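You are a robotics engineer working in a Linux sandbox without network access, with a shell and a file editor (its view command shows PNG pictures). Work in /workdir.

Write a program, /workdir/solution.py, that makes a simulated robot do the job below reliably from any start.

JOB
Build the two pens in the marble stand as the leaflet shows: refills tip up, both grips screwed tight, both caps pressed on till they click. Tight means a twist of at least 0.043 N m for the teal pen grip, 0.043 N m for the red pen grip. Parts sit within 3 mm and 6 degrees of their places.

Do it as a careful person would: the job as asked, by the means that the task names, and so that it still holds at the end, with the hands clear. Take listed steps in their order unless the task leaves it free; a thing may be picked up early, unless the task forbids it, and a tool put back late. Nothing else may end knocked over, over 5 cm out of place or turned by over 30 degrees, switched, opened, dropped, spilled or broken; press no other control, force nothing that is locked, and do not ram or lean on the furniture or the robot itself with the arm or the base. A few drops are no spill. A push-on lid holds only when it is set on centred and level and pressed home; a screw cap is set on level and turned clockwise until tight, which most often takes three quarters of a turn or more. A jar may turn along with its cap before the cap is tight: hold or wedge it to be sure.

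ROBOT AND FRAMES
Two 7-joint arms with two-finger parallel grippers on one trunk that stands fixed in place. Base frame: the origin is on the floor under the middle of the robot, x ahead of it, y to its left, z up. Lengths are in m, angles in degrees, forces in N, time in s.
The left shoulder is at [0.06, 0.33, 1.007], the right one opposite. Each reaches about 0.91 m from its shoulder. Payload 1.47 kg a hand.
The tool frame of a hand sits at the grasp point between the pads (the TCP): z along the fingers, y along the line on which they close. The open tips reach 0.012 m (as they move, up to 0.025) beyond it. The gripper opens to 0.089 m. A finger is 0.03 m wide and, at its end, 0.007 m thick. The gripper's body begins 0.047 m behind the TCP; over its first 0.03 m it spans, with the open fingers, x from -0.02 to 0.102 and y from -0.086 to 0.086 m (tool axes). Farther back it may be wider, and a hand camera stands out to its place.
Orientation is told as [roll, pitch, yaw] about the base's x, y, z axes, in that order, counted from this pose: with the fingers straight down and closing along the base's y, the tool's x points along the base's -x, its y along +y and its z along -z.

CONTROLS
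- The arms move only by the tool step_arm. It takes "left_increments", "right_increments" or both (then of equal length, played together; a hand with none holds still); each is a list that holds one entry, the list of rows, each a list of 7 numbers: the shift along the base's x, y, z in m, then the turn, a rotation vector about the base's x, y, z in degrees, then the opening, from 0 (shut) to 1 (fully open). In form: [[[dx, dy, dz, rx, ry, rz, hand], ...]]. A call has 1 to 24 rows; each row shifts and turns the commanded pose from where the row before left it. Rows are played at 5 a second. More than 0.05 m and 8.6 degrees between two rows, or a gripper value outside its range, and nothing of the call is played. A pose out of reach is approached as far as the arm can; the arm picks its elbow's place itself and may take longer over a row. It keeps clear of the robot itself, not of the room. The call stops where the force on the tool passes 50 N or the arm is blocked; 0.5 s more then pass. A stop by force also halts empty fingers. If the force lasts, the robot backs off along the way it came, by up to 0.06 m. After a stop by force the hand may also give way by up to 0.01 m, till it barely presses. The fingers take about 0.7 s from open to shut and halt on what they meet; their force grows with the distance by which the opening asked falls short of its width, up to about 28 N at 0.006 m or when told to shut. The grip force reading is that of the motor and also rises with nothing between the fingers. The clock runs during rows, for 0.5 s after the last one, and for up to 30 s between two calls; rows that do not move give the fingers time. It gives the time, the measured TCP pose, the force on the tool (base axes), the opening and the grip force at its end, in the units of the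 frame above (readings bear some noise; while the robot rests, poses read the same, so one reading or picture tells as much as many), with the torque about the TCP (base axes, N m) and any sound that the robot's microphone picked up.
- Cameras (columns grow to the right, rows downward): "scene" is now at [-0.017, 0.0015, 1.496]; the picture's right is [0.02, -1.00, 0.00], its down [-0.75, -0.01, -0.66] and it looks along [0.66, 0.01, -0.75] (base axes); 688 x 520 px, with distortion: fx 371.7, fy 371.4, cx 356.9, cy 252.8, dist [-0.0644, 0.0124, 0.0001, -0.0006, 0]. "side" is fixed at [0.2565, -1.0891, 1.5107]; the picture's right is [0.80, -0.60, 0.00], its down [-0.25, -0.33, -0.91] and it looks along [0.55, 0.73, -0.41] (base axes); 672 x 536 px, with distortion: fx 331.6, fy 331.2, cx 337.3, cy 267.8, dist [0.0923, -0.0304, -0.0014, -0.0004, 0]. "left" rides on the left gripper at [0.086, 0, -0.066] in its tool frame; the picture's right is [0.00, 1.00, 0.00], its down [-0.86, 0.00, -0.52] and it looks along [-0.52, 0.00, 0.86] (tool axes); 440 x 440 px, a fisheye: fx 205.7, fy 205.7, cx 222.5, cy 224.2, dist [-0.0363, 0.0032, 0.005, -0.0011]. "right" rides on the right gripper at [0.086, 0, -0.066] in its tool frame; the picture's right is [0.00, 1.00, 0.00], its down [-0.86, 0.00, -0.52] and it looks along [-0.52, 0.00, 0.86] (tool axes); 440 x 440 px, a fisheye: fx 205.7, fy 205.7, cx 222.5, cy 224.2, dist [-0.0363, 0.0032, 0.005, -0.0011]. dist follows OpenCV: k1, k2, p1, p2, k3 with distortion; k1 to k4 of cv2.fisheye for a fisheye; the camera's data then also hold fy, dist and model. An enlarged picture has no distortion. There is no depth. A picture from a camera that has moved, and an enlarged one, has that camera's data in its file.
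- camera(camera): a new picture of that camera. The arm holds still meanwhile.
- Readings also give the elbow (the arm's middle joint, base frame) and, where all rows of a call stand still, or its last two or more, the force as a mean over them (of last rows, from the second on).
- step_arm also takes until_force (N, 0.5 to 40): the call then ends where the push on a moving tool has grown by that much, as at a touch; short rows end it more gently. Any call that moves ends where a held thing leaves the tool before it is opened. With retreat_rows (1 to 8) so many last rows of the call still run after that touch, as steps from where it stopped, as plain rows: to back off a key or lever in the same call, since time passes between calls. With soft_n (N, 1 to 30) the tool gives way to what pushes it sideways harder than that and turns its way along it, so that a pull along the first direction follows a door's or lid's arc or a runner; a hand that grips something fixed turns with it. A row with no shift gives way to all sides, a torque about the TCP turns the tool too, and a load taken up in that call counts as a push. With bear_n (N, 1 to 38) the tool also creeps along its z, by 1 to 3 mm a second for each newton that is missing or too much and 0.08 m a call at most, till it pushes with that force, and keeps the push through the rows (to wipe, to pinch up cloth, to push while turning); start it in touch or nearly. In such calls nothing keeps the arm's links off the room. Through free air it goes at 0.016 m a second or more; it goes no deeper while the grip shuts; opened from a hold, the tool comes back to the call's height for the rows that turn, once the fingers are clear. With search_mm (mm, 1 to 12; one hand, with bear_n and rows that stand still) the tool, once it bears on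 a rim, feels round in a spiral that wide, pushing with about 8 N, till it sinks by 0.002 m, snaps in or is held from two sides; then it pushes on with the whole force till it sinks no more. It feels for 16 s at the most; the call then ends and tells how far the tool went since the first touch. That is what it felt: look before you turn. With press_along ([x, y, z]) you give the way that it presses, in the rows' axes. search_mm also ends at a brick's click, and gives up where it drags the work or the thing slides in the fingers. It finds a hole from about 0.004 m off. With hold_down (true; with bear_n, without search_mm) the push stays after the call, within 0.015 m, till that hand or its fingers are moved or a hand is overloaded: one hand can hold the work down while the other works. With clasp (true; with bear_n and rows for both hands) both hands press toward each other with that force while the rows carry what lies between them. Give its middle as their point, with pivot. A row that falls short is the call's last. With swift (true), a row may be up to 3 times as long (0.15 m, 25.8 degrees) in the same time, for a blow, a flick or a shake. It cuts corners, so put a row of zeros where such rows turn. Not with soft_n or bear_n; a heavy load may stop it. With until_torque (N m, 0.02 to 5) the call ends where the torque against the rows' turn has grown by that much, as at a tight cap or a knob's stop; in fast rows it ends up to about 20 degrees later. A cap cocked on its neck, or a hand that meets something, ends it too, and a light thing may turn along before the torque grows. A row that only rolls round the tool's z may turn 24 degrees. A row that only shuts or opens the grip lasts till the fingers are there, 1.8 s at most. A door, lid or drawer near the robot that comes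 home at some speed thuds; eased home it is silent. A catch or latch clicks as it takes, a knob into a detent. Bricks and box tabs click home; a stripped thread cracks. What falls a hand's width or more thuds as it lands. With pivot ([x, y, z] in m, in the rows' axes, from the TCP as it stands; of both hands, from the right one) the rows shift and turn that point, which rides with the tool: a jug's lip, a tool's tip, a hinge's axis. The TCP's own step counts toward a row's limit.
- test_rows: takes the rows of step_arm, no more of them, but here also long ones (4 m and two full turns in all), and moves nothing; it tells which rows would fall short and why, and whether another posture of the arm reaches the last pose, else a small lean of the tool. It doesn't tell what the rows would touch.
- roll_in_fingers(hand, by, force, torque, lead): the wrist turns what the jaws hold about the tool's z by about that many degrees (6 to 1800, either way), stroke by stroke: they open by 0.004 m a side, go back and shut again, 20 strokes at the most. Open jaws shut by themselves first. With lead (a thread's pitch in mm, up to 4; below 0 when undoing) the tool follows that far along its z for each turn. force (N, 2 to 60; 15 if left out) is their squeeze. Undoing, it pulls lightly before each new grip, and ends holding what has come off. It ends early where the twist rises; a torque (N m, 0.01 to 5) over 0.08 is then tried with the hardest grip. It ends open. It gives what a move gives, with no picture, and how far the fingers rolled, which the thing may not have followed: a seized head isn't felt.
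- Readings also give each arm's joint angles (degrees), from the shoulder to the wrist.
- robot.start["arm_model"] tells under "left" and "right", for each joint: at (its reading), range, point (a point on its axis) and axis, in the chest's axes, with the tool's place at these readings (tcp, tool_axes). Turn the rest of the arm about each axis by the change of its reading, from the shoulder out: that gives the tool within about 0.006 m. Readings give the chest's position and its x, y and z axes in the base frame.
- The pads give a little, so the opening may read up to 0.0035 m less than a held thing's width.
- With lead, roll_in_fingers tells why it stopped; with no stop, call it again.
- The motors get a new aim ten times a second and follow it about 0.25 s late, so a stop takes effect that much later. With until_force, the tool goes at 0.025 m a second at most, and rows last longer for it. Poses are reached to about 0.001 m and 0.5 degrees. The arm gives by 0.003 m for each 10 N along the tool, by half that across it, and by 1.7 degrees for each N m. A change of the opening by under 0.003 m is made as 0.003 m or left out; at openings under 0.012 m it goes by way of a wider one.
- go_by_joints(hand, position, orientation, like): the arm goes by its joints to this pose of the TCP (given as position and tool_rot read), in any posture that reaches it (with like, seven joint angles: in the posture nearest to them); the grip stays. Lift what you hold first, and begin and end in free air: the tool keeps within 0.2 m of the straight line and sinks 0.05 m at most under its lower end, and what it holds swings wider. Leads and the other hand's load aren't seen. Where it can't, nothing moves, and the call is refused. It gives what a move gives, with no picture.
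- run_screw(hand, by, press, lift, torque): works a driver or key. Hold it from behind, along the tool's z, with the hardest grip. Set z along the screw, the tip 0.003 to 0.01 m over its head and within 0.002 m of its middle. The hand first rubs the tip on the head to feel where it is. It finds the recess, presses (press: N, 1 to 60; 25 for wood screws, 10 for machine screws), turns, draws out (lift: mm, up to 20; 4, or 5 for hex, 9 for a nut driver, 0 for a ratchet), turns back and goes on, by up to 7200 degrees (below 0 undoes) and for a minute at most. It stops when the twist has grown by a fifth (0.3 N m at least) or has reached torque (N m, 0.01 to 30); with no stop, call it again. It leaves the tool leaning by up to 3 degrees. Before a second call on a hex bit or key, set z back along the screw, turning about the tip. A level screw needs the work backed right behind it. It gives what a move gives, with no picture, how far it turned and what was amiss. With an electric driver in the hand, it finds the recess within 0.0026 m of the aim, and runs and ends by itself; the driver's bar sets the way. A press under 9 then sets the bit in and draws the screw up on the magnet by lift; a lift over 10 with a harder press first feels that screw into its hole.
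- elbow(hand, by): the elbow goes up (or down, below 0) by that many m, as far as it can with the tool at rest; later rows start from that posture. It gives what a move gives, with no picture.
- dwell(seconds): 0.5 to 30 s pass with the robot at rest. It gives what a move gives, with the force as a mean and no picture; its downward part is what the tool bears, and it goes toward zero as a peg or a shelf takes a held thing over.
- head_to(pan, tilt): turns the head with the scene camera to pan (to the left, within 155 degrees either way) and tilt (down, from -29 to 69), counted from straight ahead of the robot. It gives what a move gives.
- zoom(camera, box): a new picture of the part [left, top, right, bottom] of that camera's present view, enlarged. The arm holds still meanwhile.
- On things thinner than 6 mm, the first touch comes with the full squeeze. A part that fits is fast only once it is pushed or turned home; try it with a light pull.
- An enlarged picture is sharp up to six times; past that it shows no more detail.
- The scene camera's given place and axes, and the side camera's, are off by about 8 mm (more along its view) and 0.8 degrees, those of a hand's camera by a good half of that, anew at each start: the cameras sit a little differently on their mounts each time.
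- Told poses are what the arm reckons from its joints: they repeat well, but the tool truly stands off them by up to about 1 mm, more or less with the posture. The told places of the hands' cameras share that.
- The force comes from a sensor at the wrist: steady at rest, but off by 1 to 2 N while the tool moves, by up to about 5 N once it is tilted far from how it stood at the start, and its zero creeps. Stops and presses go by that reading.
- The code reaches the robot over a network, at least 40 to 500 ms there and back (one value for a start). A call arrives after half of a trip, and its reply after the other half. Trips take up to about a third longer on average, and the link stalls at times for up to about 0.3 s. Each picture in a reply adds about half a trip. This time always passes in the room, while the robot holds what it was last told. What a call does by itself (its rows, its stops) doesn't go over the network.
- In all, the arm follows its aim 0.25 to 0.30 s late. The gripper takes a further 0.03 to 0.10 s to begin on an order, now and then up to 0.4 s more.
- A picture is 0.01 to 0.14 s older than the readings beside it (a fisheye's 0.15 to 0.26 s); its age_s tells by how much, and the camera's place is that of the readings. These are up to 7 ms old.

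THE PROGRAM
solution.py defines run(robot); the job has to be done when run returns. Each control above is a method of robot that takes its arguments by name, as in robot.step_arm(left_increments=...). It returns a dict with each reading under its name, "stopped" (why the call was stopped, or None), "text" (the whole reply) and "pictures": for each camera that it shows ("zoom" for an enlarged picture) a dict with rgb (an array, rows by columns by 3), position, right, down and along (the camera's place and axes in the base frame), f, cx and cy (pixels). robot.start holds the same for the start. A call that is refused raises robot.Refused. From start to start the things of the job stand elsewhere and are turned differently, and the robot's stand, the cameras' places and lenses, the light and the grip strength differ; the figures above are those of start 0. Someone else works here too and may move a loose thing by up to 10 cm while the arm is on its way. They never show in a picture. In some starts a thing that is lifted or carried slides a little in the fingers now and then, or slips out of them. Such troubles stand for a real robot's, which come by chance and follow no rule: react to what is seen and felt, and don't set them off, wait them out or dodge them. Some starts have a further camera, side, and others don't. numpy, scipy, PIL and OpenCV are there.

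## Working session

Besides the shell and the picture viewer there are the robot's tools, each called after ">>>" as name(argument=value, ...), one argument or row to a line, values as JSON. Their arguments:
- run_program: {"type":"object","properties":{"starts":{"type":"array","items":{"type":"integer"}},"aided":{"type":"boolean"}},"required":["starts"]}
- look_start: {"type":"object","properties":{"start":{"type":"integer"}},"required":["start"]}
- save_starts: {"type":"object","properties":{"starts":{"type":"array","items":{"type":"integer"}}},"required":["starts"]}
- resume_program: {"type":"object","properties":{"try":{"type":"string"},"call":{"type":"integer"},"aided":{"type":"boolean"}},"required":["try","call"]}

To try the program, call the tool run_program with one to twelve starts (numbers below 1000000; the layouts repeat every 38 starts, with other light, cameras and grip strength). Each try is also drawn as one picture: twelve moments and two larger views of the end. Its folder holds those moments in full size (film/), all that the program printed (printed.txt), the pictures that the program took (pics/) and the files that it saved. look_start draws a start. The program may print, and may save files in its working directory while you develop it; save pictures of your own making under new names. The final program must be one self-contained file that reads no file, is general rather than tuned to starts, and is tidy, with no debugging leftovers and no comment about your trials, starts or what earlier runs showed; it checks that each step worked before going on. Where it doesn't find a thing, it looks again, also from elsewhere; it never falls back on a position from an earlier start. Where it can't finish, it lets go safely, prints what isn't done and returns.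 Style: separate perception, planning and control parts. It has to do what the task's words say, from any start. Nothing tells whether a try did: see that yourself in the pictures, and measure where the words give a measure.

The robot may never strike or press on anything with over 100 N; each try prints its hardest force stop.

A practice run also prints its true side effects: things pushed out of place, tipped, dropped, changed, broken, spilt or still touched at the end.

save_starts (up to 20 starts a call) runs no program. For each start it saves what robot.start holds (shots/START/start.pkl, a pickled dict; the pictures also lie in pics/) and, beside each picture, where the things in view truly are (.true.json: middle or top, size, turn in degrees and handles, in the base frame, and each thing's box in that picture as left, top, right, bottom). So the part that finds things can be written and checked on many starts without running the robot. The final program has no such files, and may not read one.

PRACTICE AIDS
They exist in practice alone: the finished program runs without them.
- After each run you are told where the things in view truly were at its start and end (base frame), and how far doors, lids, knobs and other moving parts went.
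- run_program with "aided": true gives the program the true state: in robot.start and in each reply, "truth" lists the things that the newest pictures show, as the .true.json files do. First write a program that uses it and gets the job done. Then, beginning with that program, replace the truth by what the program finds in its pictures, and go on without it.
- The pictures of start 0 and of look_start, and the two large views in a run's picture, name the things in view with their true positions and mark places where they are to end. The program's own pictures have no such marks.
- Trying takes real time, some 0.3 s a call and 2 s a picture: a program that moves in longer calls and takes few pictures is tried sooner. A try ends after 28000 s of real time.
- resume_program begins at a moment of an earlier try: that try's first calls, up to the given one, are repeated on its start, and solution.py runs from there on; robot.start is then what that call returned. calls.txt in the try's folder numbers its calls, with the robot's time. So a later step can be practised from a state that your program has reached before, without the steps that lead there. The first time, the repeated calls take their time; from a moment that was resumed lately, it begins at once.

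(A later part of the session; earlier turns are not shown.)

```bash
cd /workdir && cat src/80_job.py
```

```text
# ======================================================================================
# The job
# ======================================================================================

TIGHT = 0.07                # N m; the twist asked for, and room for the sensor's error
THREAD = 1100               # about how far a grip turns before it is tight
SOCKET_PLAY = 5.0           # how far tightening turns a barrel in its socket
HARDEST_PUSH = 43           # N
ATTEMPTS = 8


@dataclass(frozen=True)
class Step:
    action: object
    kind: Kind
    colour: str
    outcome: str

    def __str__(self):
        return f"the {self.colour} pen's {self.kind.name} {self.outcome}"


class Job:
    """The leaflet's steps, each checked, and tried again after a fresh look if it goes wrong."""

    def __init__(self, robot):
        self.shop = Workshop(robot)
        self.scene = self.shop.scene
        self.done = set()
        self.clicked = set()    # the caps that were heard to snap on
        self.unsure = False     # of what the last try at a step has left on the pen
        finishes = {GRIPS: [(self.screw, 'screwed tight')],
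                    CAPS: [(self.turn_clip, 'turned to the front'), (self.press, 'pressed on')]}
        self.steps = [Step(action, kind, colour, outcome) for kind, colour in itertools.product(KINDS, COLOURS)
                      for action, outcome in [(self.fit, 'put in place'), *finishes.get(kind, [])]]

    def steps_left(self):
        return [step for step in self.steps if step not in self.done]

    def prepare(self):
        self.shop.get_ready(self.shop.hands.values())
        for _ in range(ATTEMPTS):
            try:
                self.shop.find_stand()
                return self.shop.calibrate_both()
            except Trouble as trouble:
                print(f'Trouble with getting ready: {trouble}.')
        raise Trouble('the cameras could not be calibrated')

    def work(self):
        self.prepare()
        failures, surveyed = collections.Counter(), False
        while self.steps_left():
            step = self.steps_left()[0]
            try:
                if not surveyed:
                    self.recover(step, failures[step])
                    surveyed = True
                self.shop.unwind()
                step.action(step.kind, step.colour)
                self.done.add(step)
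                self.unsure = False
            except Trouble as trouble:
                print(f'Trouble with getting {step}: {trouble}.')
                failures[step] += 1
                surveyed, self.unsure = False, True
                if failures[step] == ATTEMPTS:
                    return

    def recover(self, step, failures):
        """Frees empty fingers, looks over the table, and puts a load down that keeps failing."""
        shop = self.shop
        with contextlib.suppress(Trouble):
            if shop.load:
                shop.check_load()
        for hand in shop.hands.values():
            if not shop.outline(hand) and hand.asked == 0:
                hand.grip(hand.opening + 0.012)
        shop.unwind()
        shop.survey()
        if shop.load and failures > 1:
            self.put_aside(step.colour)

    def put_aside(self, colour):
        shop, load = self.shop, self.shop.load
        rest = plan_putting(self.scene, shop.arms, load.hand.side, load.part, load.held, colour)
        if not rest:
            raise Trouble(f'there is no room to put the {load.part.kind.name} down')
        shop.take_over(load.hand.side)
        shop.put_down(rest)

    def finish(self):
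        """Lets go of anything that is still held, and takes the hands away."""
        shop = self.shop
        if shop.load:
            with contextlib.suppress(Trouble):
                self.put_aside(None)
        for hand in shop.hands.values():
            with contextlib.suppress(Trouble):
                if not shop.outline(hand) and hand.asked == 0:
                    hand.grip(hand.opening + 0.012)
                if self.scene.stand:
                    shop.travel(hand, shop.parking(hand))

    # ---- putting a part in place ----

    def fit(self, kind, colour):
        """Puts a part into a pen, and takes it up again if it is then seen to sit too high."""
        shop, scene = self.shop, self.scene
        place, own = kind.seat + kind.travel, colour if kind.coloured else None
        height = self.height_on_pen(kind, colour, place) if self.unsure and not shop.load else None
        for _ in range(3):
            if height and height > place + 0.002:
                scene.loose.append(Part(kind, own, scene.in_pen(colour, height)))
                self.pick_up(scene.loose[-1:], colour)
            elif height is not None:
                return scene.pens[colour].append(Part(kind, own, scene.in_pen(colour, place)))
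            elif not shop.load:
                self.pick_up(scene.supply(kind, colour), colour)
            if not any(self.insert(colour) for _ in range(3)):
                raise Trouble('it does not go in')
            shop.let_go(kind.widths[1] + 0.012)
            height = self.height_on_pen(kind, colour, place)
            if height is None:
                break
        raise Trouble('it is not seen in its place')

    def pick_up(self, parts, colour):
        """Takes one of these parts for a pen; a part that lies awkwardly is first shifted or dragged."""
        shop = self.shop
        if not parts:
            raise Trouble('the part was not found')
        for _ in range(4):
            pick = plan_pick(self.scene, shop.arms, parts, colour)
            pick, rest = (pick, None) if pick else plan_shift(self.scene, shop.arms, parts, colour)
            if not pick:
                break
            if shop.approach(pick):
                shop.take(pick)
                if not rest:
                    return
                shop.put_down(rest)
        drag = plan_drag(self.scene, shop.arms, parts)
        if drag:
            shop.drag(*drag)
        raise Trouble('the part had to be drawn into the open first' if drag else 'no hand can get at the part')

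    def line_up(self, colour):
        """Holds the load beside a pen's mouth, and measures both in one picture. Gives the pose
        that the part would have on the socket's floor."""
        shop, scene, load = self.shop, self.scene, self.shop.load
        hand, kind = shop.take_over(load.hand.side), load.part.kind
        placing = plan_placing(scene, hand.arm, load.part, load.held, colour)
        if not placing:
            raise Trouble('the hand cannot bring it to the pen')
        over = scene.in_pen(colour, kind.entry + HOVER) @ upright(np.zeros(3), placing[1])
        tool = over @ load.held.inverse
        forward = unit(np.cross(UP, tool.R[:, 1]))
        camera_ahead = forward @ ((tool @ CAMERA_MOUNT).p - over.p) > -0.015
        offsets = (-0.022, -0.032) if camera_ahead else (0.022, 0.010) if tool.axis[2] < -0.15 else (0.010, 0.0)
        feature = {BARRELS: SOCKET, CAPS: RING}.get(kind, BARREL_TOP)
        for offset in offsets:
            shop.travel(hand, tool.shifted(offset * forward))
            view = shop.measure_load(scene.in_pen(colour, min(kind.entry, NECK.z1)).p)
            floor = find_pen(view, scene, colour, feature, [(kind.shape, view.tool @ load.held)])
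            if floor is not None:
                return Pose(floor, over.R)
        raise Trouble('the pen is not where it was')

    def insert(self, colour):
        """Lowers the load into a pen, feeling for the mouth if it misses; tells whether it went in."""
        floor, load = self.line_up(colour), self.shop.load
        hand, kind = load.hand, load.part.kind
        tool = floor.shifted((kind.entry + 0.003) * UP) @ load.held.inverse
        hand.move(tool.shifted((HOVER - 0.003) * UP), pace=0.01)
        if not hand.feel_down(HOVER - 0.003, 3, pace=0.004):
            hand.settle(tool)

        def height():
            return (hand.pose @ load.held).p[2] - floor.p[2]

        def sinks(force):
            before = height()
            hand.feel_down(max(before - release_height(kind, load.held) + 0.002, 0), force)
            self.shop.check_load()
            return height() < max(before - 0.0015, kind.engaged)

        searches = 0
        while True:
            stuck = not (sinks(3) or sinks(8))
            if height() < kind.engaged or stuck and searches == 2:
                return height() < kind.engaged
            if stuck:
                hand.search_down(0.0015 if kind is BARRELS else 0.003)
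                searches += 1

    def inspector(self, colour):
        """The hand that is at the stand; if neither is, the one on that pen's side."""
        pen = self.scene.in_pen(colour, 0).p
        return self.shop.take_over(min(self.shop.hands.values(), key=lambda hand: apart(hand.pose.p, pen)).side)

    def height_on_pen(self, kind, colour, expected):
        """How high the foot of a part is seen in a pen, or None. A height that is more than
        expected has to be borne out from other sides."""
        low, heights = STAND_TOP - SOCKET_FLOOR if kind is BARRELS else SHOULDER, []
        for view in self.shop.inspect(self.inspector(colour), colour, low, kind.seat + kind.shape.length):
            height = find_on_pen(view, self.scene, colour, kind)
            heights += [] if height is None else [height]
            if heights and np.mean(heights) < expected + 0.0012:
                break
        return float(np.median(heights)) if heights else None

    # ---- turning and pressing a part on its pen ----

    def pinpoint(self, hand, colour):
        """The foot of the top part of a pen, from where the hand is. A part that has come off
        has to be put in place anew."""
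        part = self.scene.pens[colour][-1]
        foot = find_top_part(hand.look(part.skin, 0.008), self.scene, part)
        if foot is None:
            self.doubt(colour)
        return foot

    def doubt(self, colour):
        part = self.scene.pens[colour].pop()
        self.done -= {step for step in self.steps if step.kind is part.kind and step.colour == colour}
        raise Trouble(f'the {part.kind.name} is not seen on the pen')

    def reach_for(self, hand, sweep, colour, azimuth):
        """Brings the open fingers round the top part of a pen, and gives that part's foot."""
        shop, part = self.shop, self.scene.pens[colour][-1]
        shop.travel(hand, shop.hover(hand, sweep.tool(part.pose.p, azimuth), part, sweep.opening), sweep.opening)
        foot = self.pinpoint(hand, colour)
        tool = sweep.tool(foot, azimuth)
        above = shop.hover(hand, tool, part, sweep.opening)
        hand.move(above)
        if hand.feel_down(above.p[2] - tool.p[2], 4, pace=0.004):
            raise Trouble('the fingers met something on the pen')
        hand.settle(tool)
        return foot

    def clasp(self, hand, kind):
        hand.grip(0)
        if not kind.widths[0] - 0.004 < hand.opening < kind.widths[1] + 0.002:
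            raise Trouble(f'the fingers did not close on the {kind.name}')

    def screw(self, kind, colour):
        """Turns the grip stroke by stroke, until two strokes in a row meet the full twist at once."""
        part = self.scene.pens[colour][-1]
        sweep = plan_sweep(self.scene, self.shop.arms, part, colour)
        hand, step = self.shop.take_over(sweep.side), 8 if sweep.tilt else 20
        foot = self.reach_for(hand, sweep, colour, sweep.high)
        turned = firm = 0
        while True:
            self.clasp(hand, kind)
            hand.play([hand.aim.shifted(-0.001 * UP)])
            trial = sweep.arc(hand.aim, foot, sweep.high - 30, 3)
            met = turned > THREAD and hand.play(trial, until_torque=TIGHT)['stopped']
            firm, end = (firm + 1, sweep.high - 45) if met else (0, sweep.low)
            hand.play(sweep.arc(hand.aim, foot, end, 5 if met else step))
            turned += sweep.high - end
            if firm == 2:
                break
            hand.grip(sweep.opening)
            if turned > 2 * THREAD:
                raise Trouble('it does not get tight')
            hand.play(sweep.arc(hand.aim, foot, sweep.high, step) + [sweep.tool(foot, sweep.high)])
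            hand.settle(sweep.tool(foot, sweep.high), 0.0007)
        hand.play(sweep.arc(hand.aim, foot, end + SOCKET_PLAY, 2.5))
        hand.grip(sweep.opening)
        height = self.height_on_pen(kind, colour, kind.seat)
        if height is None or height > kind.seat + 0.0015:
            raise Trouble('it is not down on its seat')
        part.pose = self.scene.in_pen(colour, kind.seat)

    def clip_heading(self, hand, colour):
        part = self.scene.pens[colour][-1]
        for view in self.shop.inspect(hand, colour, SHOULDER, CAPS.seat + CAP.length):
            foot = find_top_part(view, self.scene, part)
            if foot is not None:
                return find_clip(view, upright(foot), colour)
        self.doubt(colour)

    def turn_clip(self, kind, colour):
        """Turns a cap on its pen until its clip faces the front."""
        sweep = plan_sweep(self.scene, self.shop.arms, self.scene.pens[colour][-1], colour)
        for tolerance in np.geomspace(2.5, 4.5, 7):
            clip = self.clip_heading(self.inspector(colour), colour)
            error = wrap(self.scene.stand.yaw + 180 - clip)
            if abs(error) < tolerance:
                return
            hand = self.shop.take_over(sweep.side)
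            azimuth, end = sweep.stroke_for(clip, error)
            foot = self.reach_for(hand, sweep, colour, azimuth)
            self.clasp(hand, kind)
            hand.play(sweep.arc(hand.aim, foot, end, 6))
            hand.grip(sweep.opening)
        raise Trouble('the clip does not come to the front')

    def press(self, kind, colour):
        """Presses a cap on with the shut finger tips till it clicks, and feels whether it is home."""
        shop, part = self.shop, self.scene.pens[colour][-1]
        side, tool = plan_touch(shop.arms, part.pose.at(CAP.length))
        hand = shop.take_over(side)
        shop.travel(hand, tool.shifted(0.025 * UP), 0.035)
        top = self.pinpoint(hand, colour) + CAP.length * UP
        hand.grip(0)
        if not shop.feel_height(hand, top):
            self.doubt(colour)
        if hand.push(HARDEST_PUSH):
            self.clicked.add(part)
        home, height = self.scene.in_pen(colour, kind.seat), shop.feel_height(hand, top)
        if not height or height > home.at(CAP.length)[2] + (0.004 if part in self.clicked else 0.001):
            raise Trouble('it did not click home')
        part.pose = home


def run(robot):
    job = Job(robot)
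    try:
        job.work()
    except Trouble as trouble:
        print(f'Stopped: {trouble}.')
    job.finish()
    for step in job.steps_left():
        print(f'Not done: {step}.')
```

```bash
cd /workdir && cat src/40_survey.py
```

```text
# ======================================================================================
# Perception: finding things on the table
# ======================================================================================

PITCH = 0.001               # what a pixel of an overhead view covers on the table


def overhead_view(tiles, low, high, table):
    """Joins pictures from one place into a white-balanced one that looks straight down."""
    eye = tiles[0].camera.p
    columns, rows = np.round((np.array(high) - low)[::-1] / PITCH).astype(int)
    view = View(np.zeros((rows, columns, 3)), (eye[2] - table) / PITCH, (np.array(high) - eye[:2])[::-1] / PITCH,
                Pose(eye, np.array([-EY, -EX, -UP]).T), tiles[0].tool, tiles[0].opening)
    ground = view.at_height(np.dstack(np.meshgrid(np.arange(columns), np.arange(rows))), table)
    total = np.zeros((rows, columns, 1), np.float32)
    for tile in tiles:
        pixels = tile.project(ground)
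        inside = np.minimum(pixels - 1, tile.size - 2 - pixels).min(axis=2, keepdims=True)
        weight = (ramp(inside, 0, 30) ** 2 * (tile.f / 500) ** 4).astype(np.float32)
        rgb = sample(tile.rgb, pixels)
        shared = ((weight > 0) & (total > 0))[..., 0]
        if shared.sum() > 200:
            rgb *= np.median((view.rgb[shared] + 1) / (rgb[shared] + 1), axis=0)
        total += weight
        view.rgb += (rgb - view.rgb) * weight / np.maximum(total, 1e-12)
    colours = view.rgb[total[..., 0] > 0][::7]
    for _ in range(2):
        greyish = np.ptp(colours, axis=1) / (colours.max(axis=1) + 1)
        gain = 130 / np.median(colours[greyish <= np.percentile(greyish, 60)], axis=0)
        colours, view.rgb = colours * gain, view.rgb * gain.astype(np.float32)
    return view


def peaks(scores, count, floor, spacing):
    """Pixels of the highest local maxima."""
    highest = cv2.dilate(scores, np.ones((spacing, spacing), np.uint8))
    rows, columns = np.nonzero((scores >= highest) & (scores > floor))
    return np.c_[columns, rows][np.argsort(-scores[rows, columns])[:count]]


def annulus(inner, outer):
    reach = np.arange(-int(outer) - 1, int(outer) + 2)
    radius = np.hypot(*np.meshgrid(reach, reach))
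    kernel = ((radius >= inner) & (radius <= outer)).astype(np.float32)
    return kernel / kernel.sum()


def disc(width):
    return cv2.getStructuringElement(cv2.MORPH_ELLIPSE, (2 * int(width / 2 / PITCH) + 1,) * 2)


def cover(view, solids, grow=0.003):
    """Which pixels these (shape, pose)s fill."""
    mask = np.zeros(view.rgb.shape[:2], np.uint8)
    for shape, pose in solids:
        points = LEAFLET_SHEET if shape is LEAFLET else shape.skin
        cv2.fillConvexPoly(mask, cv2.convexHull(view.project(pose(points)).astype(np.int32)), 1)
    return cv2.dilate(mask, disc(2 * grow)) > 0


def blobs(mask, least):
    """The pixels of each connected patch of at least so many, the largest first."""
    count, labels, stats, _ = cv2.connectedComponentsWithStats(mask.astype(np.uint8))
    order = [k for k in np.argsort(-stats[:, cv2.CC_STAT_AREA]) if k and stats[k, cv2.CC_STAT_AREA] >= least]
    return [np.argwhere(labels == k)[:, ::-1].astype(np.float32) for k in order[:8]]


def best_fit(fits, floor):
    return max((fit for fit in fits if fit.quality > floor), key=lambda fit: fit.quality, default=None)


def joint_quality(fits):
    """One rating for fits of the same thing in several views, of which the best counts most."""
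    qualities = [fit.quality for fit in fits]
    return 0.7 * max(qualities) + 0.3 * np.mean(qualities)


def find_stand(views, table):
    """The stand's pose, from a teal and a red collar that lie the right way apart."""
    fits = []
    for view in views:
        scale = 1 / view.pixel_size(np.r_[view.camera.p[:2], table + STAND_TOP])
        collars = []
        for colour in COLOURS:
            inner, outer = (cv2.filter2D(view.tints[colour], -1, annulus(a * scale, b * scale))
                            for a, b in ((0.010, 0.014), (0.017, 0.021)))
            collars.append(view.at_height(peaks(inner - outer, 3, 0.25, 15), table + STAND_TOP))
        for teal, red in itertools.product(*collars):
            if abs(apart(teal, red) - 0.090) < 0.012:
                guess = upright((teal + red) / 2 - STAND_TOP * UP, heading(teal - red) - 90)
                fits.append(fit_shape([view], STAND, guess, shifts(0.004) + [
                    along_sight(view, guess.p, 0.03, 0.03), Freedom(UP, 3, 5, guess.p)]))
    fit = best_fit(fits, 0.5)
    return fit and fit.pose


def find_leaflet(views, stand):
    """The leaflet that stands behind the stand."""
    guess = stand @ upright([0.10, 0.02, 0])
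    fit = fit_shape(views, LEAFLET, guess, [Freedom(stand.R[:, 0], 0.05, 0.07), Freedom(stand.R[:, 1], 0.1, 0.15),
                                            Freedom(UP, 15, 25, guess.p)], [(STAND, stand)])
    return fit.pose if fit.quality > 0.5 else None


def find_slab(views, shape, table, solids, last):
    """A wooden rack or board, where it was last seen or at a patch of wood of about its size."""
    block = shape.body[0]
    area = np.prod((np.array(block.high) - block.low)[:2]) / PITCH ** 2
    fits = [fit_shape(views, shape, last, shifts(0.006, 0.03) + [Freedom(UP, 3, 12, last.p)], solids)] if last else []
    for view in views:
        wood = (view.tints['wood'] > 0.5) & (view.rgb.max(axis=2) > 130)
        wood |= view.tints['teal'] + view.tints['red'] > 0.5
        wood = cv2.morphologyEx((wood & ~cover(view, solids)).astype(np.uint8), cv2.MORPH_CLOSE, disc(0.011))
        for pixels in blobs(cv2.morphologyEx(wood, cv2.MORPH_OPEN, disc(0.045)), 0.45 * area):
            middle, _, angle = cv2.minAreaRect(pixels)
            place = view.at_height(middle, table + block.high[2]) - block.high[2] * UP
            known = any(apart(place, fit.pose.p) < 0.02 and fit.quality > 0.7 for fit in fits)
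            if len(pixels) < 1.8 * area and not known:
                for yaw in (wrap(-angle, 180), wrap(90 - angle, 180)):
                    fits.append(fit_shape(views, shape, upright(place, yaw),
                                          shifts(0.016, 0.03) + [Freedom(UP, 6, 12, place)], solids))
    fit = best_fit(fits, 0.6)
    return fit and fit.pose


def ring_places(view, hidden):
    """Pixels round which the edges run in a circle as wide as a ring."""
    gx, gy = view.slopes(1.0)
    radius = RING_BAND.r0 / PITCH
    scores = np.zeros(view.rgb.shape[:2], np.float32)
    for angle in range(0, 180, 15):
        normal = level(angle)[:2]
        merit = edge_merit(*steps_across(gx, gy, normal))
        for reach in (-radius, radius, -0.78 * radius, 0.78 * radius):
            scores += cv2.warpAffine(merit, np.c_[np.eye(2), reach * normal], tuple(view.size)) / 48
    return peaks(scores * ~hidden, 4, 0.22, 13)


def colour_patches(view, colour, hidden, least):
    """The pixels of each patch of a colour."""
    mask = ((view.tints[colour] > 0.5) & ~hidden).astype(np.uint8)
    return blobs(cv2.morphologyEx(mask, cv2.MORPH_CLOSE, disc(0.007)), least)


def share_explained(view, patch, kind, pose):
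    """How much of a patch of colour a part in this pose accounts for."""
    columns, rows = patch.T.astype(int)
    return cover(view, [(Shape(kind.shape.painted[0][:1]), pose)], 0.002)[rows, columns].mean()


def taken_up(scene, view):
    """The pixels of an overhead view that are off the table or show something known."""
    parts = [(shape, pose) for shape, pose in scene.solids() if shape not in (STAND, RACK, BOARD)]
    collars = [(SOCKET, scene.in_pen(colour, STAND_TOP - SOCKET_FLOOR)) for colour in COLOURS]
    return cover(view, parts + collars + ([(LEAFLET, scene.leaflet)] if scene.leaflet else []))


def resting(scene, kind, pose):
    """The pose, set on what the part rests on if it is about level with that, or has sunk into it."""
    middle = pose.at(kind.shape.length / 2)
    if pose.stands:
        lift = scene.support(middle) + kind.shape.length / 2 - middle[2]
        return pose.shifted(lift * UP) if abs(lift) < 0.004 else pose
    lower_end = pose.at(0 if pose.axis[2] > 0 else kind.shape.length)
    lift, end_lift = (scene.support(point) + kind.radius - point[2] for point in (middle, lower_end))
    if abs(pose.axis[2]) < 0.13 and -0.005 < lift < 0.01:
        return pose.turned(swing(pose.axis, pose.axis * [1, 1, 0]), middle).shifted(lift * UP)
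    return pose.shifted(end_lift * UP) if 0 < end_lift < 0.01 else pose


def rating(views, shape, pose, solids):
    """How well a pose fits the views; one in which it is hidden counts as middling. Each view rates
    it by itself, as the cameras agree only to a millimetre."""
    return joint_quality([fit_shape([view], shape, pose, shifts(0.0015), solids)
                          if view.shows(pose(shape.skin[::7]), solids).mean() > 0.3 else Fit(pose, 0.45, [])
                          for view in views])


def buried(scene, part):
    """How much of a part's axis would lie inside the stand, the rack or the board."""
    axis = part.pose(np.outer(np.linspace(0.1, 0.9, 9), part.kind.shape.length * UP))
    return np.any([shape.contains(pose.inverse(axis)) for shape, pose in scene.fixtures()], axis=0).mean()


def fit_loose(views, kind, colour, guess, solids):
    """Fits a part in the first view; and its height and slope in all views, if that is clearly better."""
    middle = guess.at(kind.shape.length / 2)
    spin = [] if guess.stands and kind is not BARRELS else [Freedom(UP, 16, 20, middle)]
    plain = fit_shape(views[:1], kind.shape, guess, shifts(0.008, 0.01) + spin, solids, colour).pose
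    middle = plain.at(kind.shape.length / 2)
    ray = unit(middle - views[0].camera.p)
    freedoms = shifts(0.001, 0.003) + [Freedom(ray, 0.014, 0.012)]
    if not guess.stands:
        freedoms += [Freedom(UP, 0, 5, middle), Freedom(unit(np.cross(ray, plain.axis)), 20, 20, middle)]
    free = fit_shape(views, kind.shape, plain, freedoms, solids, colour).pose
    return best_fit([Fit(pose, rating(views, kind.shape, pose, solids) - doubt, [])
                     for pose, doubt in ((plain, 0.0), (free, 0.02))], -1)


def supports_at(scene, view, pixel):
    """The heights of all that a low thing which shows at this pixel may rest on."""
    place = view.at_height(pixel, scene.table + 0.015)
    return sorted({scene.support(place + reach * level(angle))
                   for reach in (0.01, 0.022) for angle in range(0, 360, 45)})


def guesses_for(scene, kind, view, patch):
    """Yields ways in which a part may lie or stand so that its colour shows as this patch."""
    band, _ = kind.shape.painted[0]
    pixel, direction = patch.mean(axis=0), np.r_[np.linalg.eigh(np.cov(patch.T))[1][::-1, 1], 0]
    along, on_a_flat = (band.z0 + band.z1) / 2, upright(np.zeros(3), 90 if kind is BARRELS else 0)
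    for support in supports_at(scene, view, pixel):
        for axis in (direction, -direction):
            yield lying(view.at_height(pixel, support + kind.radius) - along * axis, axis) @ on_a_flat
        yield upright(view.at_height(pixel, support + along) - along * UP)
        if kind is CAPS:
            yield Pose(view.at_height(pixel, support + CAP.length - along) + along * UP, turn(180 * EX))


def convincing(kind, fit, tint):
    """Whether a fit will do. A ring has no colour to bear it out, and any straight edge is like a lying refill."""
    if kind is RINGS:
        return fit.quality > (0.78 if fit.pose.stands else 0.64)
    return fit.quality > 0.48 and tint > (0.55 if kind is REFILLS and not fit.pose.stands else 0.2)


def identify(scene, views, colour, candidates, explained):
    """The best of the (kind, guess) candidates as a Part, or None if none of them fits."""
    def rated(kind, guess):
        fit = fit_loose(views, kind, colour, guess, scene.solids())
        tint = tint_of(views, kind.shape, fit.pose, colour, scene.solids())
        part = Part(kind, colour if kind.coloured else None, resting(scene, kind, fit.pose))
        plausible = convincing(kind, fit, tint) and part.middle[2] > scene.table
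        merit = fit.quality + 0.5 * tint + explained(kind, fit.pose) - buried(scene, part)
        return -merit if plausible else np.inf, part

    best = cheapest(rated(kind, guess) for kind, guess in candidates)
    if best and not best[1].stands:
        kind, pose, middle = best[1].kind, best[1].pose, best[1].middle
        for slope in (0, 0.3, -0.3):
            sloping = pose.turned(swing(pose.axis, unit(pose.axis * [1, 1, 0]) + slope * UP), middle)
            best = cheapest([best, rated(kind, resting(scene, kind, sloping))])


def find_racked(scene, views):
    """The parts that stand in the rack."""
    slots = [Part(kind, None, scene.rack @ upright([kind.slot[0], y, kind.slot[1]]))
             for kind in KINDS if kind.slot for y in RACK_COLUMNS]
    found = []
    for part in slots:
        shape = part.kind.shape
        solids = scene.solids() + [(other.kind.shape, other.pose) for other in slots if other is not part]
        fits = [fit_shape([view], shape, part.pose, shifts(0.002, 0.003), solids) for view in views]
        tints = {colour: max(tint_of([view], shape, fit.pose, colour, solids) for view, fit in zip(views, fits))
                 for colour in COLOURS}
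        colour = max(tints, key=tints.get) if part.kind.coloured else None
        if joint_quality(fits) > 0.6 and scene.missing(part.kind, colour) > 0:
            found.append(Part(part.kind, colour, part.pose))
    return found


def ring_guesses(scene, view):
    """Yields lists of ways in which a ring may lie flat, or else stand on its rim, at one place."""
    half = RING.length / 2
    holes = [(RING, scene.rack @ upright([kind.slot[0], y, RACK_BLOCK.high[2] - half]))
             for kind in (BARRELS, GRIPS) for y in RACK_COLUMNS if scene.rack]
    for pixel in ring_places(view, taken_up(scene, view) | cover(view, holes, 0)):
        yield [upright(view.at_height(pixel, z + half) - half * UP) for z in supports_at(scene, view, pixel)]
    wooden = [(shape, pose) for shape, pose in scene.fixtures() if shape is not STAND]
    for patch in colour_patches(view, 'gold', taken_up(scene, view) | cover(view, wooden), 15):
        if np.ptp(patch, axis=0).max() < 0.028 / PITCH:
            pixel = patch.mean(axis=0)
            middles = [view.at_height(pixel, z + RINGS.radius) for z in supports_at(scene, view, pixel)]
            axes = [level(heading(view.camera.p - middles[0]) + angle) for angle in range(-75, 90, 30)]
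            yield [lying(middle - half * axis, axis) for middle in middles for axis in axes]


def refill_guesses(scene, view):
    """Yields lists of ways in which a refill may lie or stand with its blue plug at one place."""
    for patch in colour_patches(view, 'blue', taken_up(scene, view), 6):
        fits = []
        for guess in guesses_for(scene, REFILLS, view, patch):
            spin = [] if guess.stands else [Freedom(UP, 95, 1e4, guess.at(PLUG.z1 / 2))]
            fits.append(fit_shape([view], REFILL, guess, shifts(0.003) + spin, scene.solids()))
        yield [fit.pose for fit in sorted(fits, key=lambda fit: -fit.quality)[:2] if fit.quality > 0.4]


def find_loose(scene, view, close_up):
    """Adds the missing parts that an overhead view shows to the scene."""
    def add(colour, candidates, reach, explained=lambda kind, pose: 0):
        places = [guess.at(kind.shape.length / 2) for kind, guess in candidates]
        if places and all(apart(places[0], part.middle) > 0.01 for part in scene.loose):
            part = identify(scene, close_up(places[0], reach), colour, candidates, explained)
            scene.loose += [part] if part else []

    for colour in COLOURS:
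        for patch in colour_patches(view, colour, taken_up(scene, view), 60):
            kinds = [kind for kind in KINDS if kind.coloured and scene.missing(kind, colour) > 0]
            candidates = [(kind, guess) for kind in kinds for guess in guesses_for(scene, kind, view, patch)]
            longest = max((kind.shape.length for kind in kinds), default=0)
            add(colour, candidates, longest / 2 + 0.015, partial(share_explained, view, patch))
    for kind, colour, reach, places in ((RINGS, None, 0.024, ring_guesses), (REFILLS, 'blue', 0.075, refill_guesses)):
        for guesses in places(scene, view) if scene.missing(kind) > 0 else ():
            add(colour, [(kind, guess) for guess in guesses], reach)
            if scene.missing(kind) <= 0:
                break


def follow_stand(scene, views, close_up):
    """Notes where the stand is now, should it have been moved."""
    if max(fit_shape([view], STAND, scene.stand, shifts(0.002), scene.solids()).quality for view in views) > 0.5:
        return
    stand = find_stand(views, scene.table)
    if not stand:
        raise Trouble('the stand was not found')
    scene.move_stand(upright([*stand.p[:2], scene.table], stand.yaw))
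    scene.move_stand(fit_shape(close_up(stand.at(STAND_TOP), 0.09), STAND, scene.stand,
                               shifts(0.008) + [Freedom(UP, 2, 3, scene.stand.p)], scene.solids()).pose)


def survey(scene, views, close_up):
    """Finds the stand, leaflet, rack, board and loose parts anew in overhead views.

    close_up(place, reach) gives enlarged views of a place, the steepest first."""
    rack, board = scene.rack, scene.board
    scene.loose, scene.rack, scene.board = [], None, None
    follow_stand(scene, views, close_up)
    scene.leaflet = find_leaflet(views, scene.stand) or scene.leaflet
    known = [(STAND, scene.stand)] + ([(LEAFLET, scene.leaflet)] if scene.leaflet else [])
    scene.rack = find_slab(views, RACK, scene.table, known, rack)
    scene.board = find_slab(views, BOARD, scene.table, known + ([(RACK, scene.rack)] if scene.rack else []), board)
    if scene.rack:
        scene.loose += find_racked(scene, close_up(scene.rack.at(0.06), 0.09))
    for view in views:
        find_loose(scene, view, close_up)
```

```bash
cd /workdir && cat src/60_planning.py
```

```text
# ======================================================================================
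# Planning: routes through the air
# ======================================================================================

WRIST_ROOM = 0.075          # that the wrist needs round its middle


def attitude(arm, tool):
    """A tool's lean across and along the arm's plane, and its roll from that plane."""
    axes = turn(-UP * arm.bearing(tool.p)) @ tool.R
    lean = swing(-UP, axes[:, 2])
    return np.r_[turn_vector(lean)[:2], heading((lean.T @ axes)[:, 0])]


def with_attitude(arm, point, angles):
    return upright(point, arm.bearing(point)) @ Pose(np.zeros(3), turn([*angles[:2], 0]) @ tool_axes(angles[2], 0))


def in_plane(arm, point, tilt, roll=0.0):
    """A tool pose that leans straight away from the shoulder."""
    return with_attitude(arm, point, (0, -tilt, roll))


def traverse(arm, start, goal):
    """Poses from one to another that keep the tool's roll in range, and that straighten the
    wrist only with the tool in the arm's plane, where that doesn't wind the forearm up."""
    bent_back = all(arm.posture(tool).bend < -12 for tool in (start, goal))

    def stations(tool):
        angles, direct = attitude(arm, tool), bent_back or arm.posture(tool).bend > 12
        detour = [] if direct else [angles * [0, 1, 0], np.array([0, -20, 0])]
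        return [np.r_[tool.p, a] for a in [angles] + detour]

    poses, way = [start], stations(start) + stations(goal)[::-1]
    for a, b in zip(way[:-1], way[1:]):
        count = int(max(np.linalg.norm((b - a)[:3]) / 0.035, np.linalg.norm((b - a)[3:]) / 7)) + 1
        poses += [with_attitude(arm, s[:3], s[3:]) for s in np.linspace(a, b, count + 1)[1:]]
    return poses


def aloft(scene, arm, tool, opening, load=()):
    """The pose, moved as needed to be above all things, off the leaflet and within reach."""
    boxes = gripper_boxes(opening)
    lowest = tool(np.vstack([box_corners(boxes), *load]))[:, 2].min()
    tool = arm.within_reach(tool.shifted(UP * max(scene.ceiling() + 0.022 - lowest, 0)))
    while box_distances(tool.inverse(scene.leaflet_sheet()), boxes).min() < 0.02:
        tool = tool.shifted(-0.008 * EX)
    return tool


def skimming(scene, arm, tool, opening, load):
    """The pose, raised no more than the wrist, the hand and its load need to pass the things."""
    high, points, floor = aloft(scene, arm, tool, opening, load), scene.obstacles(), scene.table + 0.008
    boxes = np.vstack([gripper_boxes(opening), [(part.min(axis=0), part.max(axis=0)) for part in load]])
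    for lift in np.arange(0, high.p[2] - tool.p[2], 0.008):
        low = arm.within_reach(tool.shifted(lift * UP))
        if min(box_distances(low.inverse(points), boxes).min(), low(box_corners(boxes))[:, 2].min() - floor,
               wrist_slack(arm, low, points, floor)) > 0.022:
            return low
    return high


def wrist_slack(arm, tool, points, floor):
    """How much more room than it needs the wrist has from points and from a floor."""
    wrist = arm.posture(tool).wrist
    return min(np.linalg.norm(points - wrist, axis=1).min(), wrist[2] - floor) - WRIST_ROOM


def climb(arm, low, high):
    """Poses from a low one to one above it, which go straight up as long as the reach allows."""
    spare = min(arm.spare_reach(low), 0.012)
    heights = np.linspace(0, high.p[2] - low.p[2], 2 + int((high.p[2] - low.p[2]) / 0.03))[1:]
    bend = [np.r_[(high.p - low.p)[:2], 0] * ramp(h, 0.6 * heights[-1], heights[-1] + 1e-6) for h in heights]
    return [low] + [arm.within_reach(low.shifted(h * UP + b), spare) for h, b in zip(heights, bend)] + [high]


def high_way(scene, arm, start, goal, opening):
    """Poses above everything, from over one pose to over another."""
    height = max(aloft(scene, arm, tool, opening).p[2] for tool in (start, goal))
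    ends = [tool.raised_to(height) for tool in (start, goal)]
    return [aloft(scene, arm, tool, opening) for tool in traverse(arm, *ends)]


def low_way(scene, arm, start, goal, opening, load):
    """The same for a hand with a load, which should not have far to fall: it stays low as long as
    it can, and does its turning in front of the stand."""
    turning = goal.shifted(-max(scene.stand.inverse(goal.p)[0] + 0.09, 0) * scene.stand.R[:, 0])
    turning = start if start.near(goal, 0.05, 20) else turning.shifted(UP * (start.p[2] - goal.p[2]))
    poses = [start]
    for tool in traverse(arm, start, turning) + traverse(arm, turning, goal)[1:]:
        poses.append(skimming(scene, arm, tool.raised_to(poses[-1].p[2]), opening, load))
    return [arm.within_reach(tool.raised_to(ahead.p[2])) for tool, ahead in zip(poses[1:], poses[2:] + poses[-1:])]


def route(scene, arm, start, goal, opening, load=()):
    """The legs of a way up, across and down; load holds points of a held part in the tool frame."""
    across = low_way(scene, arm, start, goal, opening, load) if load else high_way(scene, arm, start, goal, opening)
    return [climb(arm, start, across[0]), across, climb(arm, goal, across[-1])[::-1]]


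def viewpoints(scene, arm, target, opening):
    """Tool poses aloft from which the camera sees a point at a slant, the best first."""
    options = []
    for side in (0, -30, 30, -60, 60):
        eye, tools = target - 0.14 * level(side), []
        for tilt in (30, 20):
            tool = in_plane(arm, eye, tilt)
            tool = aloft(scene, arm, tool.shifted(-(tool.R @ CAMERA_MOUNT.p) * [1, 1, 0]), opening)
            camera = tool @ CAMERA_MOUNT
            off_axis = angle_between(camera.axis, target - camera.p)
            tools.append((min(arm.strain(tool), 20) + abs(side) / 30 + max(off_axis - 45, 0) / 5, tool))
        options.append(cheapest(tools))
    return [tool for _, tool in sorted(options, key=lambda option: option[0])]


# ======================================================================================
# Planning: grasps, placings and sweeps
# ======================================================================================

MARGINS = np.array([0.001, 0.002, 0.003, 0.003, 0.004, 0.004, 0.004, 0.005, 0.005, 0.005, 0.005, 0.008])
HOVER = 0.014               # of a part's foot over the pen, while the two are lined up
TIP_HEIGHT = 0.0013         # of the finger tips over what a low part lies on
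STANDING_TILTS = {30: 0.0, 22: 0.1, 14: 0.3, 37: 0.4, 45: 1.0, 5: 1.0}      # each with its drawback
LYING_TILTS = {78: 0.0, 70: 0.2, 84: 0.3, 62: 0.6, 54: 1.3, 90: 0.6}
DRAGGING_TILTS = (15, 25, 35, 45, 55, 62, 67)
DRAGGING_ROLLS = (0, 30, -30, 60, -60, 80, -80, 110, -110)
OPEN_TABLE = (-0.14, 0, 0)  # from the stand: where both hands get at things best
FINGER_GAPS = {0.007: 0.0, 0.0045: 0.5, 0.0027: 1.5}


class Surroundings:
    """What the hand has to keep clear of at one place."""

    def __init__(self, scene, place, floor, without):
        points = scene.obstacles(without)
        near = np.linalg.norm((points - place)[:, :2], axis=1) < 0.36
        self.points = points[near & (points[:, 2] > floor + 0.001)]
        self.floor, self.failed_grasps = floor, scene.failed_grasps

    def crowding(self, arm, tool, opening):
        """Near 0 where the hand and wrist have room, infinite where they would touch something."""
        if wrist_slack(arm, tool, self.points, self.floor) < 0:
            return np.inf
        boxes = gripper_boxes(opening)
        boxes[:2, 0, 1] -= 0.010        # the pads need room as they close, too
        local = tool.inverse(self.points)
        local = local[(abs(local[:, 1]) < 0.11) & (abs(local[:, 0] - 0.03) < 0.11) & (local[:, 2] < 0.05)]
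        heights = tool(box_corners(boxes[1:]))[:, 2].reshape(len(boxes) - 1, -1).min(axis=1) - self.floor
        slack = (np.minimum(box_distances(local, boxes).min(axis=0, initial=1), np.r_[1, heights]) - MARGINS).min()
        return np.inf if slack < 0 else 2.5 * float(ramp(-slack, -0.007, 0)) ** 2


def low_corner(kind):
    """The corner of the pads, in the tool frame, that is lowest when they hold a part upright."""
    return np.array([-PAD_HALF_WIDTH, 0, tip_reach(kind.widths[0])])


def standing_grasp(kind, azimuth, tilt, hold):
    """The tool's pose in the frame of an upright part; the pads' contact begins just above hold."""
    axes = tool_axes(azimuth, tilt)
    behind = min(PAD_HALF_WIDTH, 0.002 / np.tan(np.radians(max(tilt, 1))))
    return Pose(hold * UP - behind * level(azimuth) - axes @ low_corner(kind), axes)


def lying_grasp(kind, tilt, hold, depth):
    """The tool's pose in the frame of a lying part, whose x points down, for a tool that has
    this tilt once the part is upright. None if the pads would hardly reach the part."""
    axes, slope = tool_axes(0, tilt), np.tan(np.radians(abs(90 - tilt)))
    along_tip, along_side = min(depth / max(slope, 1e-6), 2 * PAD_HALF_WIDTH), depth * slope
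    reach = (along_tip + along_side) / 2
    if min(hold + reach, kind.shape.length - 0.002) - max(hold - reach, 0) < 0.005:
        return None
    sign = 1 if tilt <= 90 else -1
    corner = np.array([depth, 0, hold + sign * (along_tip - along_side) / 2])
    return Pose(corner - axes @ (low_corner(kind) * [-sign, 1, 1]), axes)


def grasp_families(part, lying_holds):
    """Yields (drawback, tool poses); the poses of a family hold the part in the same way.
    A part that stands on its head has none."""
    kind = part.kind
    if part.stands and part.pose.axis[2] < 0:
        return
    if part.stands:
        frame = upright(part.middle - UP * kind.shape.length / 2, part.pose.yaw)
        azimuths = range(0, 360, 60 if kind is BARRELS else 12)
        for (rank, hold), (tilt, drawback) in itertools.product(enumerate(kind.standing_holds), STANDING_TILTS.items()):
            yield drawback + 0.5 * rank, [frame @ standing_grasp(kind, a, tilt, hold) for a in azimuths]
    else:
        depths = {0.0035: 0.7} if kind.radius > 0.008 else {}
        depths[kind.radius - TIP_HEIGHT] = 0.0
        for (rank, hold), tilt, depth in itertools.product(enumerate(lying_holds), LYING_TILTS, depths):
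            grasp = lying_grasp(kind, tilt, hold, depth)
            if grasp:
                yield LYING_TILTS[tilt] + depths[depth] + 0.2 * rank, [lying(part.pose.p, part.pose.axis) @ grasp]


def release_height(kind, held):
    """How far down in the pen the hand can bring a part that it holds like this."""
    return max(kind.seat + kind.travel, kind.pad_limit - held.inverse(low_corner(kind))[2])


def lifting_strain(arm, tool, lift):
    """The strain at a pose from which the tool also has to go straight up."""
    return arm.strain(tool) if arm.spare_reach(tool.shifted(lift * UP)) > 0.004 else np.inf


def plan_placing(scene, arm, part, held, colour):
    """(cost, yaw) for the best turn in which an arm can bring a held part into a pen, or None."""
    kind, low = part.kind, release_height(part.kind, held)
    if low > kind.engaged - 0.001:
        return None
    seat = scene.in_pen(colour, low)
    around = Surroundings(scene, seat.p, scene.table, [part, *scene.pens[colour]])
    options = []
    for yaw in range(0, 360, 60 if kind is BARRELS else 10):
        tool = seat @ upright(np.zeros(3), yaw) @ held.inverse
        cost = lifting_strain(arm, tool, kind.entry + HOVER + 0.002 - low)
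        if np.isfinite(cost):
            options.append((cost + around.crowding(arm, tool, kind.widths[1] + 0.012), yaw))
    return cheapest(options)


@dataclass
class Pick:
    side: str
    part: Part
    held: Pose              # the part's pose in the tool frame
    width: float            # the most that it measures between the pads
    gap: float              # left on either side of it as the fingers come down

    @property
    def opening(self):
        return self.width + 2 * self.gap

    @property
    def tool(self):
        return self.part.pose @ self.held.inverse


def pick_options(arm, part, tools, width, around):
    """Yields (cost, Pick) for those of the tool poses at which the arm can take the part."""
    for tool in tools:
        strain = lifting_strain(arm, tool, 0.07 if part.kind.slot else 0.03)
        strain += sum(2 for failed in around.failed_grasps if tool.near(failed, 0.012, 15))
        for gap, drawback in FINGER_GAPS.items() if np.isfinite(strain) else ():
            crowding = around.crowding(arm, tool, width + 2 * gap)
            yield strain + drawback + crowding, Pick(arm.side, part, tool.inverse @ part.pose, width, gap)
            if crowding < 0.5:
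                break


def surroundings_of(scene, part):
    """What there is round a loose part, but for the pen on which it may be perched."""
    pen = [other for other in itertools.chain(*scene.pens.values()) if apart(other.pose.p, part.pose.p) < 0.004]
    return Surroundings(scene, part.middle, min(scene.support(part.middle), part.middle[2] - 0.002), [part, *pen])


def still_possible(scene, arm, pick):
    """Whether a pick has room and is in reach now that its part has been seen better."""
    return np.isfinite(arm.strain(pick.tool) + surroundings_of(scene, pick.part).crowding(arm, pick.tool, pick.opening))


def plan_pick(scene, arms, parts, colour):
    """The best way to take one of the parts so that the same hand can bring it into a pen."""
    best = (np.inf, None)
    for part in parts:
        around = surroundings_of(scene, part)
        families = sorted(grasp_families(part, part.kind.lying_holds), key=lambda family: family[0])
        for (drawback, tools), arm in itertools.product(families, arms):
            picking = drawback < best[0] and cheapest(pick_options(arm, part, tools, part.kind.widths[1], around))
            if picking and drawback + picking[0] < best[0]:
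                placing = plan_placing(scene, arm, part, picking[1].held, colour)
                if placing and drawback + picking[0] + placing[0] < best[0]:
                    best = (drawback + picking[0] + placing[0], picking[1])
    return best[1]


def carrying_grasps(part):
    """Yields (drawback, tool pose, width) of all grasps that will do for shifting a part."""
    kind, length, half_turn = part.kind, part.kind.shape.length, upright(np.zeros(3), 180)
    holds = length * (0.5 + np.array([0, 1, -1, 2, -2, 3, -3, 4, -4, 5, -5]) / 10)
    for drawback, tools in grasp_families(part, holds):
        for tool in tools + ([] if part.stands else [tools[0] @ half_turn]):
            yield drawback, tool, kind.widths[1]
    if not part.stands and 0.02 < length < 0.06:
        for side, tilt, offset in itertools.product((90, -90), (0, 20, -20), (0, 0.006, -0.006, 0.011, -0.011)):
            axes = tool_axes(heading(part.pose.axis) + side, tilt)
            height = 0.002 + PAD_HALF_WIDTH * abs(axes[2, 0]) - kind.radius
            tip = part.middle + offset * level(heading(axes[:, 0])) + height * UP
            yield 1 + abs(tilt) / 20 + 80 * abs(offset), Pose(tip - tip_reach(length) * axes[:, 2], axes), length


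def free_places(scene, part):
    """Places on the table before the stand that have room round them, the roomiest first."""
    obstacles = scene.obstacles([part])
    places = [scene.stand([x, y, 0]) for x in np.arange(-0.18, -0.09, 0.02) for y in np.arange(-0.2, 0.13, 0.02)]
    rooms = [min(np.linalg.norm((obstacles - place)[:, :2], axis=1).min(), 0.075)
             - 0.05 * apart(place, scene.stand(OPEN_TABLE)) for place in places]
    return [places[k] for k in np.argsort(rooms)[::-1][:40:3]]


def plan_putting(scene, arms, side, part, held, colour):
    """A pose on the table where a hand can put a part down; given a pen's colour, one from which
    it can be taken on to that pen."""
    arm = next(arm for arm in arms if arm.side == side)
    for place, yaw in itertools.product(free_places(scene, part), (0, 45, -45, 90, -90, 135, -135, 180)):
        if part.stands:
            rest = upright(place, part.pose.yaw + yaw)
        else:
            rest = lying(place + part.kind.radius * UP - level(yaw) * part.kind.shape.length / 2, level(yaw))
            rest = Pose(rest.p, rest.R @ lying(rest.p, part.pose.axis).R.T @ part.pose.R)
        tool, moved = rest @ held.inverse, replace(part, pose=rest)
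        if (arm.strain(tool) < 4 and Surroundings(scene, place, scene.table, [part]).crowding(arm, tool, 0.06) < 1
                and (not colour or plan_pick(scene.with_part(part, moved), arms, [moved], colour))):
            return rest
    return None


def plan_shift(scene, arms, parts, colour):
    """(Pick, resting pose) to shift a part that no hand can take straight into a pen; Nones if there is no way."""
    for part, arm in itertools.product(parts, arms):
        around = surroundings_of(scene, part)
        best = cheapest((drawback + cost, pick) for drawback, tool, width in carrying_grasps(part)
                        for cost, pick in pick_options(arm, part, [tool], width, around))
        rest = best and plan_putting(scene, arms, arm.side, part, best[1].held, colour)
        if rest:
            return best[1], rest
    return None, None


@dataclass
class Sweep:
    """A range of azimuths over which a hand can swing round a pen while it holds its top part."""
    side: str
    kind: Kind
    tilt: float
    low: float
    high: float

    @property
    def opening(self):
        return self.kind.widths[1] + 0.012

    def tool(self, foot, azimuth):
        return upright(foot) @ standing_grasp(self.kind, azimuth, self.tilt, self.kind.standing_holds[0])

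    def arc(self, tool, foot, azimuth, step):
        """Poses that swing a tool round the pen to an azimuth."""
        middle = (self.low + self.high) / 2
        by = azimuth - middle - wrap(heading(np.cross(UP, tool.R[:, 1])) - middle)
        angles = np.linspace(0, by, 2 + int(abs(by) / (step + 0.01)))
        return [tool.turned(turn(UP * angle), foot) for angle in angles[1:]]

    def stroke_for(self, clip, by):
        """The azimuths at which to grip a cap and to let it go, best with the pads off its clip."""
        options = []
        for azimuth in np.arange(self.low, self.high + 1, 2.0):
            end = np.clip(azimuth + by, self.low, self.high)
            off_centre = abs(azimuth + end - self.low - self.high) / 2
            on_clip = ramp(abs(wrap(azimuth - clip, 180)), 20, 40)
            options.append((abs(azimuth + by - end) / 25 + on_clip + off_centre / 300, azimuth, end))
        return cheapest(options)[1:]


def plan_sweep(scene, arms, part, colour):
    """The widest sweep round a pen, with the tool as upright as the reach allows."""
    around = Surroundings(scene, part.pose.p, scene.table, scene.pens[colour])
    options = []
    for arm, tilt in itertools.product(arms, (0, 8, 15, 22, 30, 37)):
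        sweep = Sweep(arm.side, part.kind, tilt, 0, 0)
        azimuths = arm.bearing(part.pose.p) + np.arange(-120, 121, 10)
        tools = [sweep.tool(part.pose.p, azimuth) for azimuth in azimuths]
        free = [arm.spare_reach(tool) > 0.014 and arm.strain(tool) < 3.5
                and around.crowding(arm, tool, sweep.opening) < 1 for tool in tools]
        for is_free, group in itertools.groupby(zip(free, azimuths), key=lambda pair: pair[0]):
            span = [azimuth for _, azimuth in group]
            if is_free and len(span) > 4:
                options.append((span[0] - span[-1] + 2 * tilt, replace(sweep, low=span[0], high=span[-1])))
    best = cheapest(options)
    if not best:
        raise Trouble(f'no hand can swing round the {colour} pen')
    return best[1]


def touching(point, axes):
    """The tool pose with the lowest face, edge or corner of the shut finger tips on a point."""
    corners = np.array([(x, y, tip_reach(0)) for x in (-0.015, 0.015) for y in (-0.006, 0.006)]) @ axes.T
    return Pose(point - corners[corners[:, 2] < corners[:, 2].min() + 0.0005].mean(axis=0), axes)


def plan_touch(arms, point):
    """(side, tool pose) to set the shut finger tips on a point, as upright as the reach allows."""
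    options = []
    for arm, tilt in itertools.product(arms, (0, 8, 15, 22, 30, 37, 45)):
        tool = touching(point, tool_axes(arm.bearing(point), tilt))
        options.append((lifting_strain(arm, tool, 0.03) + tilt / 10, arm.side, tool))
    best = cheapest(options)
    if not best:
        raise Trouble('the place is out of reach')
    return best[1:]


def ways_out(scene, part, obstacles):
    """Level shifts that take a part away from the obstacles and toward the front, the best first."""
    plan = KDTree(obstacles[:, :2])

    def cost(shift):
        rooms = [plan.query((part.skin + share * shift)[:, :2])[0].min() for share in (0.25, 0.5, 0.75, 1)]
        return 0.1 * apart(part.middle + shift, scene.stand(OPEN_TABLE)) - np.minimum(rooms, 0.02).mean()

    return sorted((0.045 * level(angle) for angle in range(0, 360, 20)), key=cost)


def plan_drag(scene, arms, parts):
    """(side, tool pose, shift) to draw a part into the open with the shut finger tips set on top of it, or None."""
    for part in parts:
        around, axis = surroundings_of(scene, part), part.pose.axis
        top = np.r_[part.middle[:2], part.skin[:, 2].max()]
        for shift in ways_out(scene, part, around.points)[:4]:
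            way = unit(shift)
            lead = way * part.kind.radius if part.stands else axis * (axis @ way) * part.kind.shape.length / 2
            options = []
            for arm, aside, tilt, roll in itertools.product(arms, range(-90, 91, 15), DRAGGING_TILTS, DRAGGING_ROLLS):
                axes = tool_axes(arm.bearing(top) + aside, tilt) @ turn(roll * UP)
                tool = touching(top + 0.6 * lead * [1, 1, 0], axes)
                cost = lifting_strain(arm, tool, 0.03) + arm.strain(tool.shifted(shift))
                if np.isfinite(cost):
                    cost += sum(around.crowding(arm, tool.shifted(share * shift), 0) for share in (0, 0.5, 1))
                    options.append((cost, arm.side, tool, shift))
            if cheapest(options):
                return cheapest(options)[1:]
    return None
```

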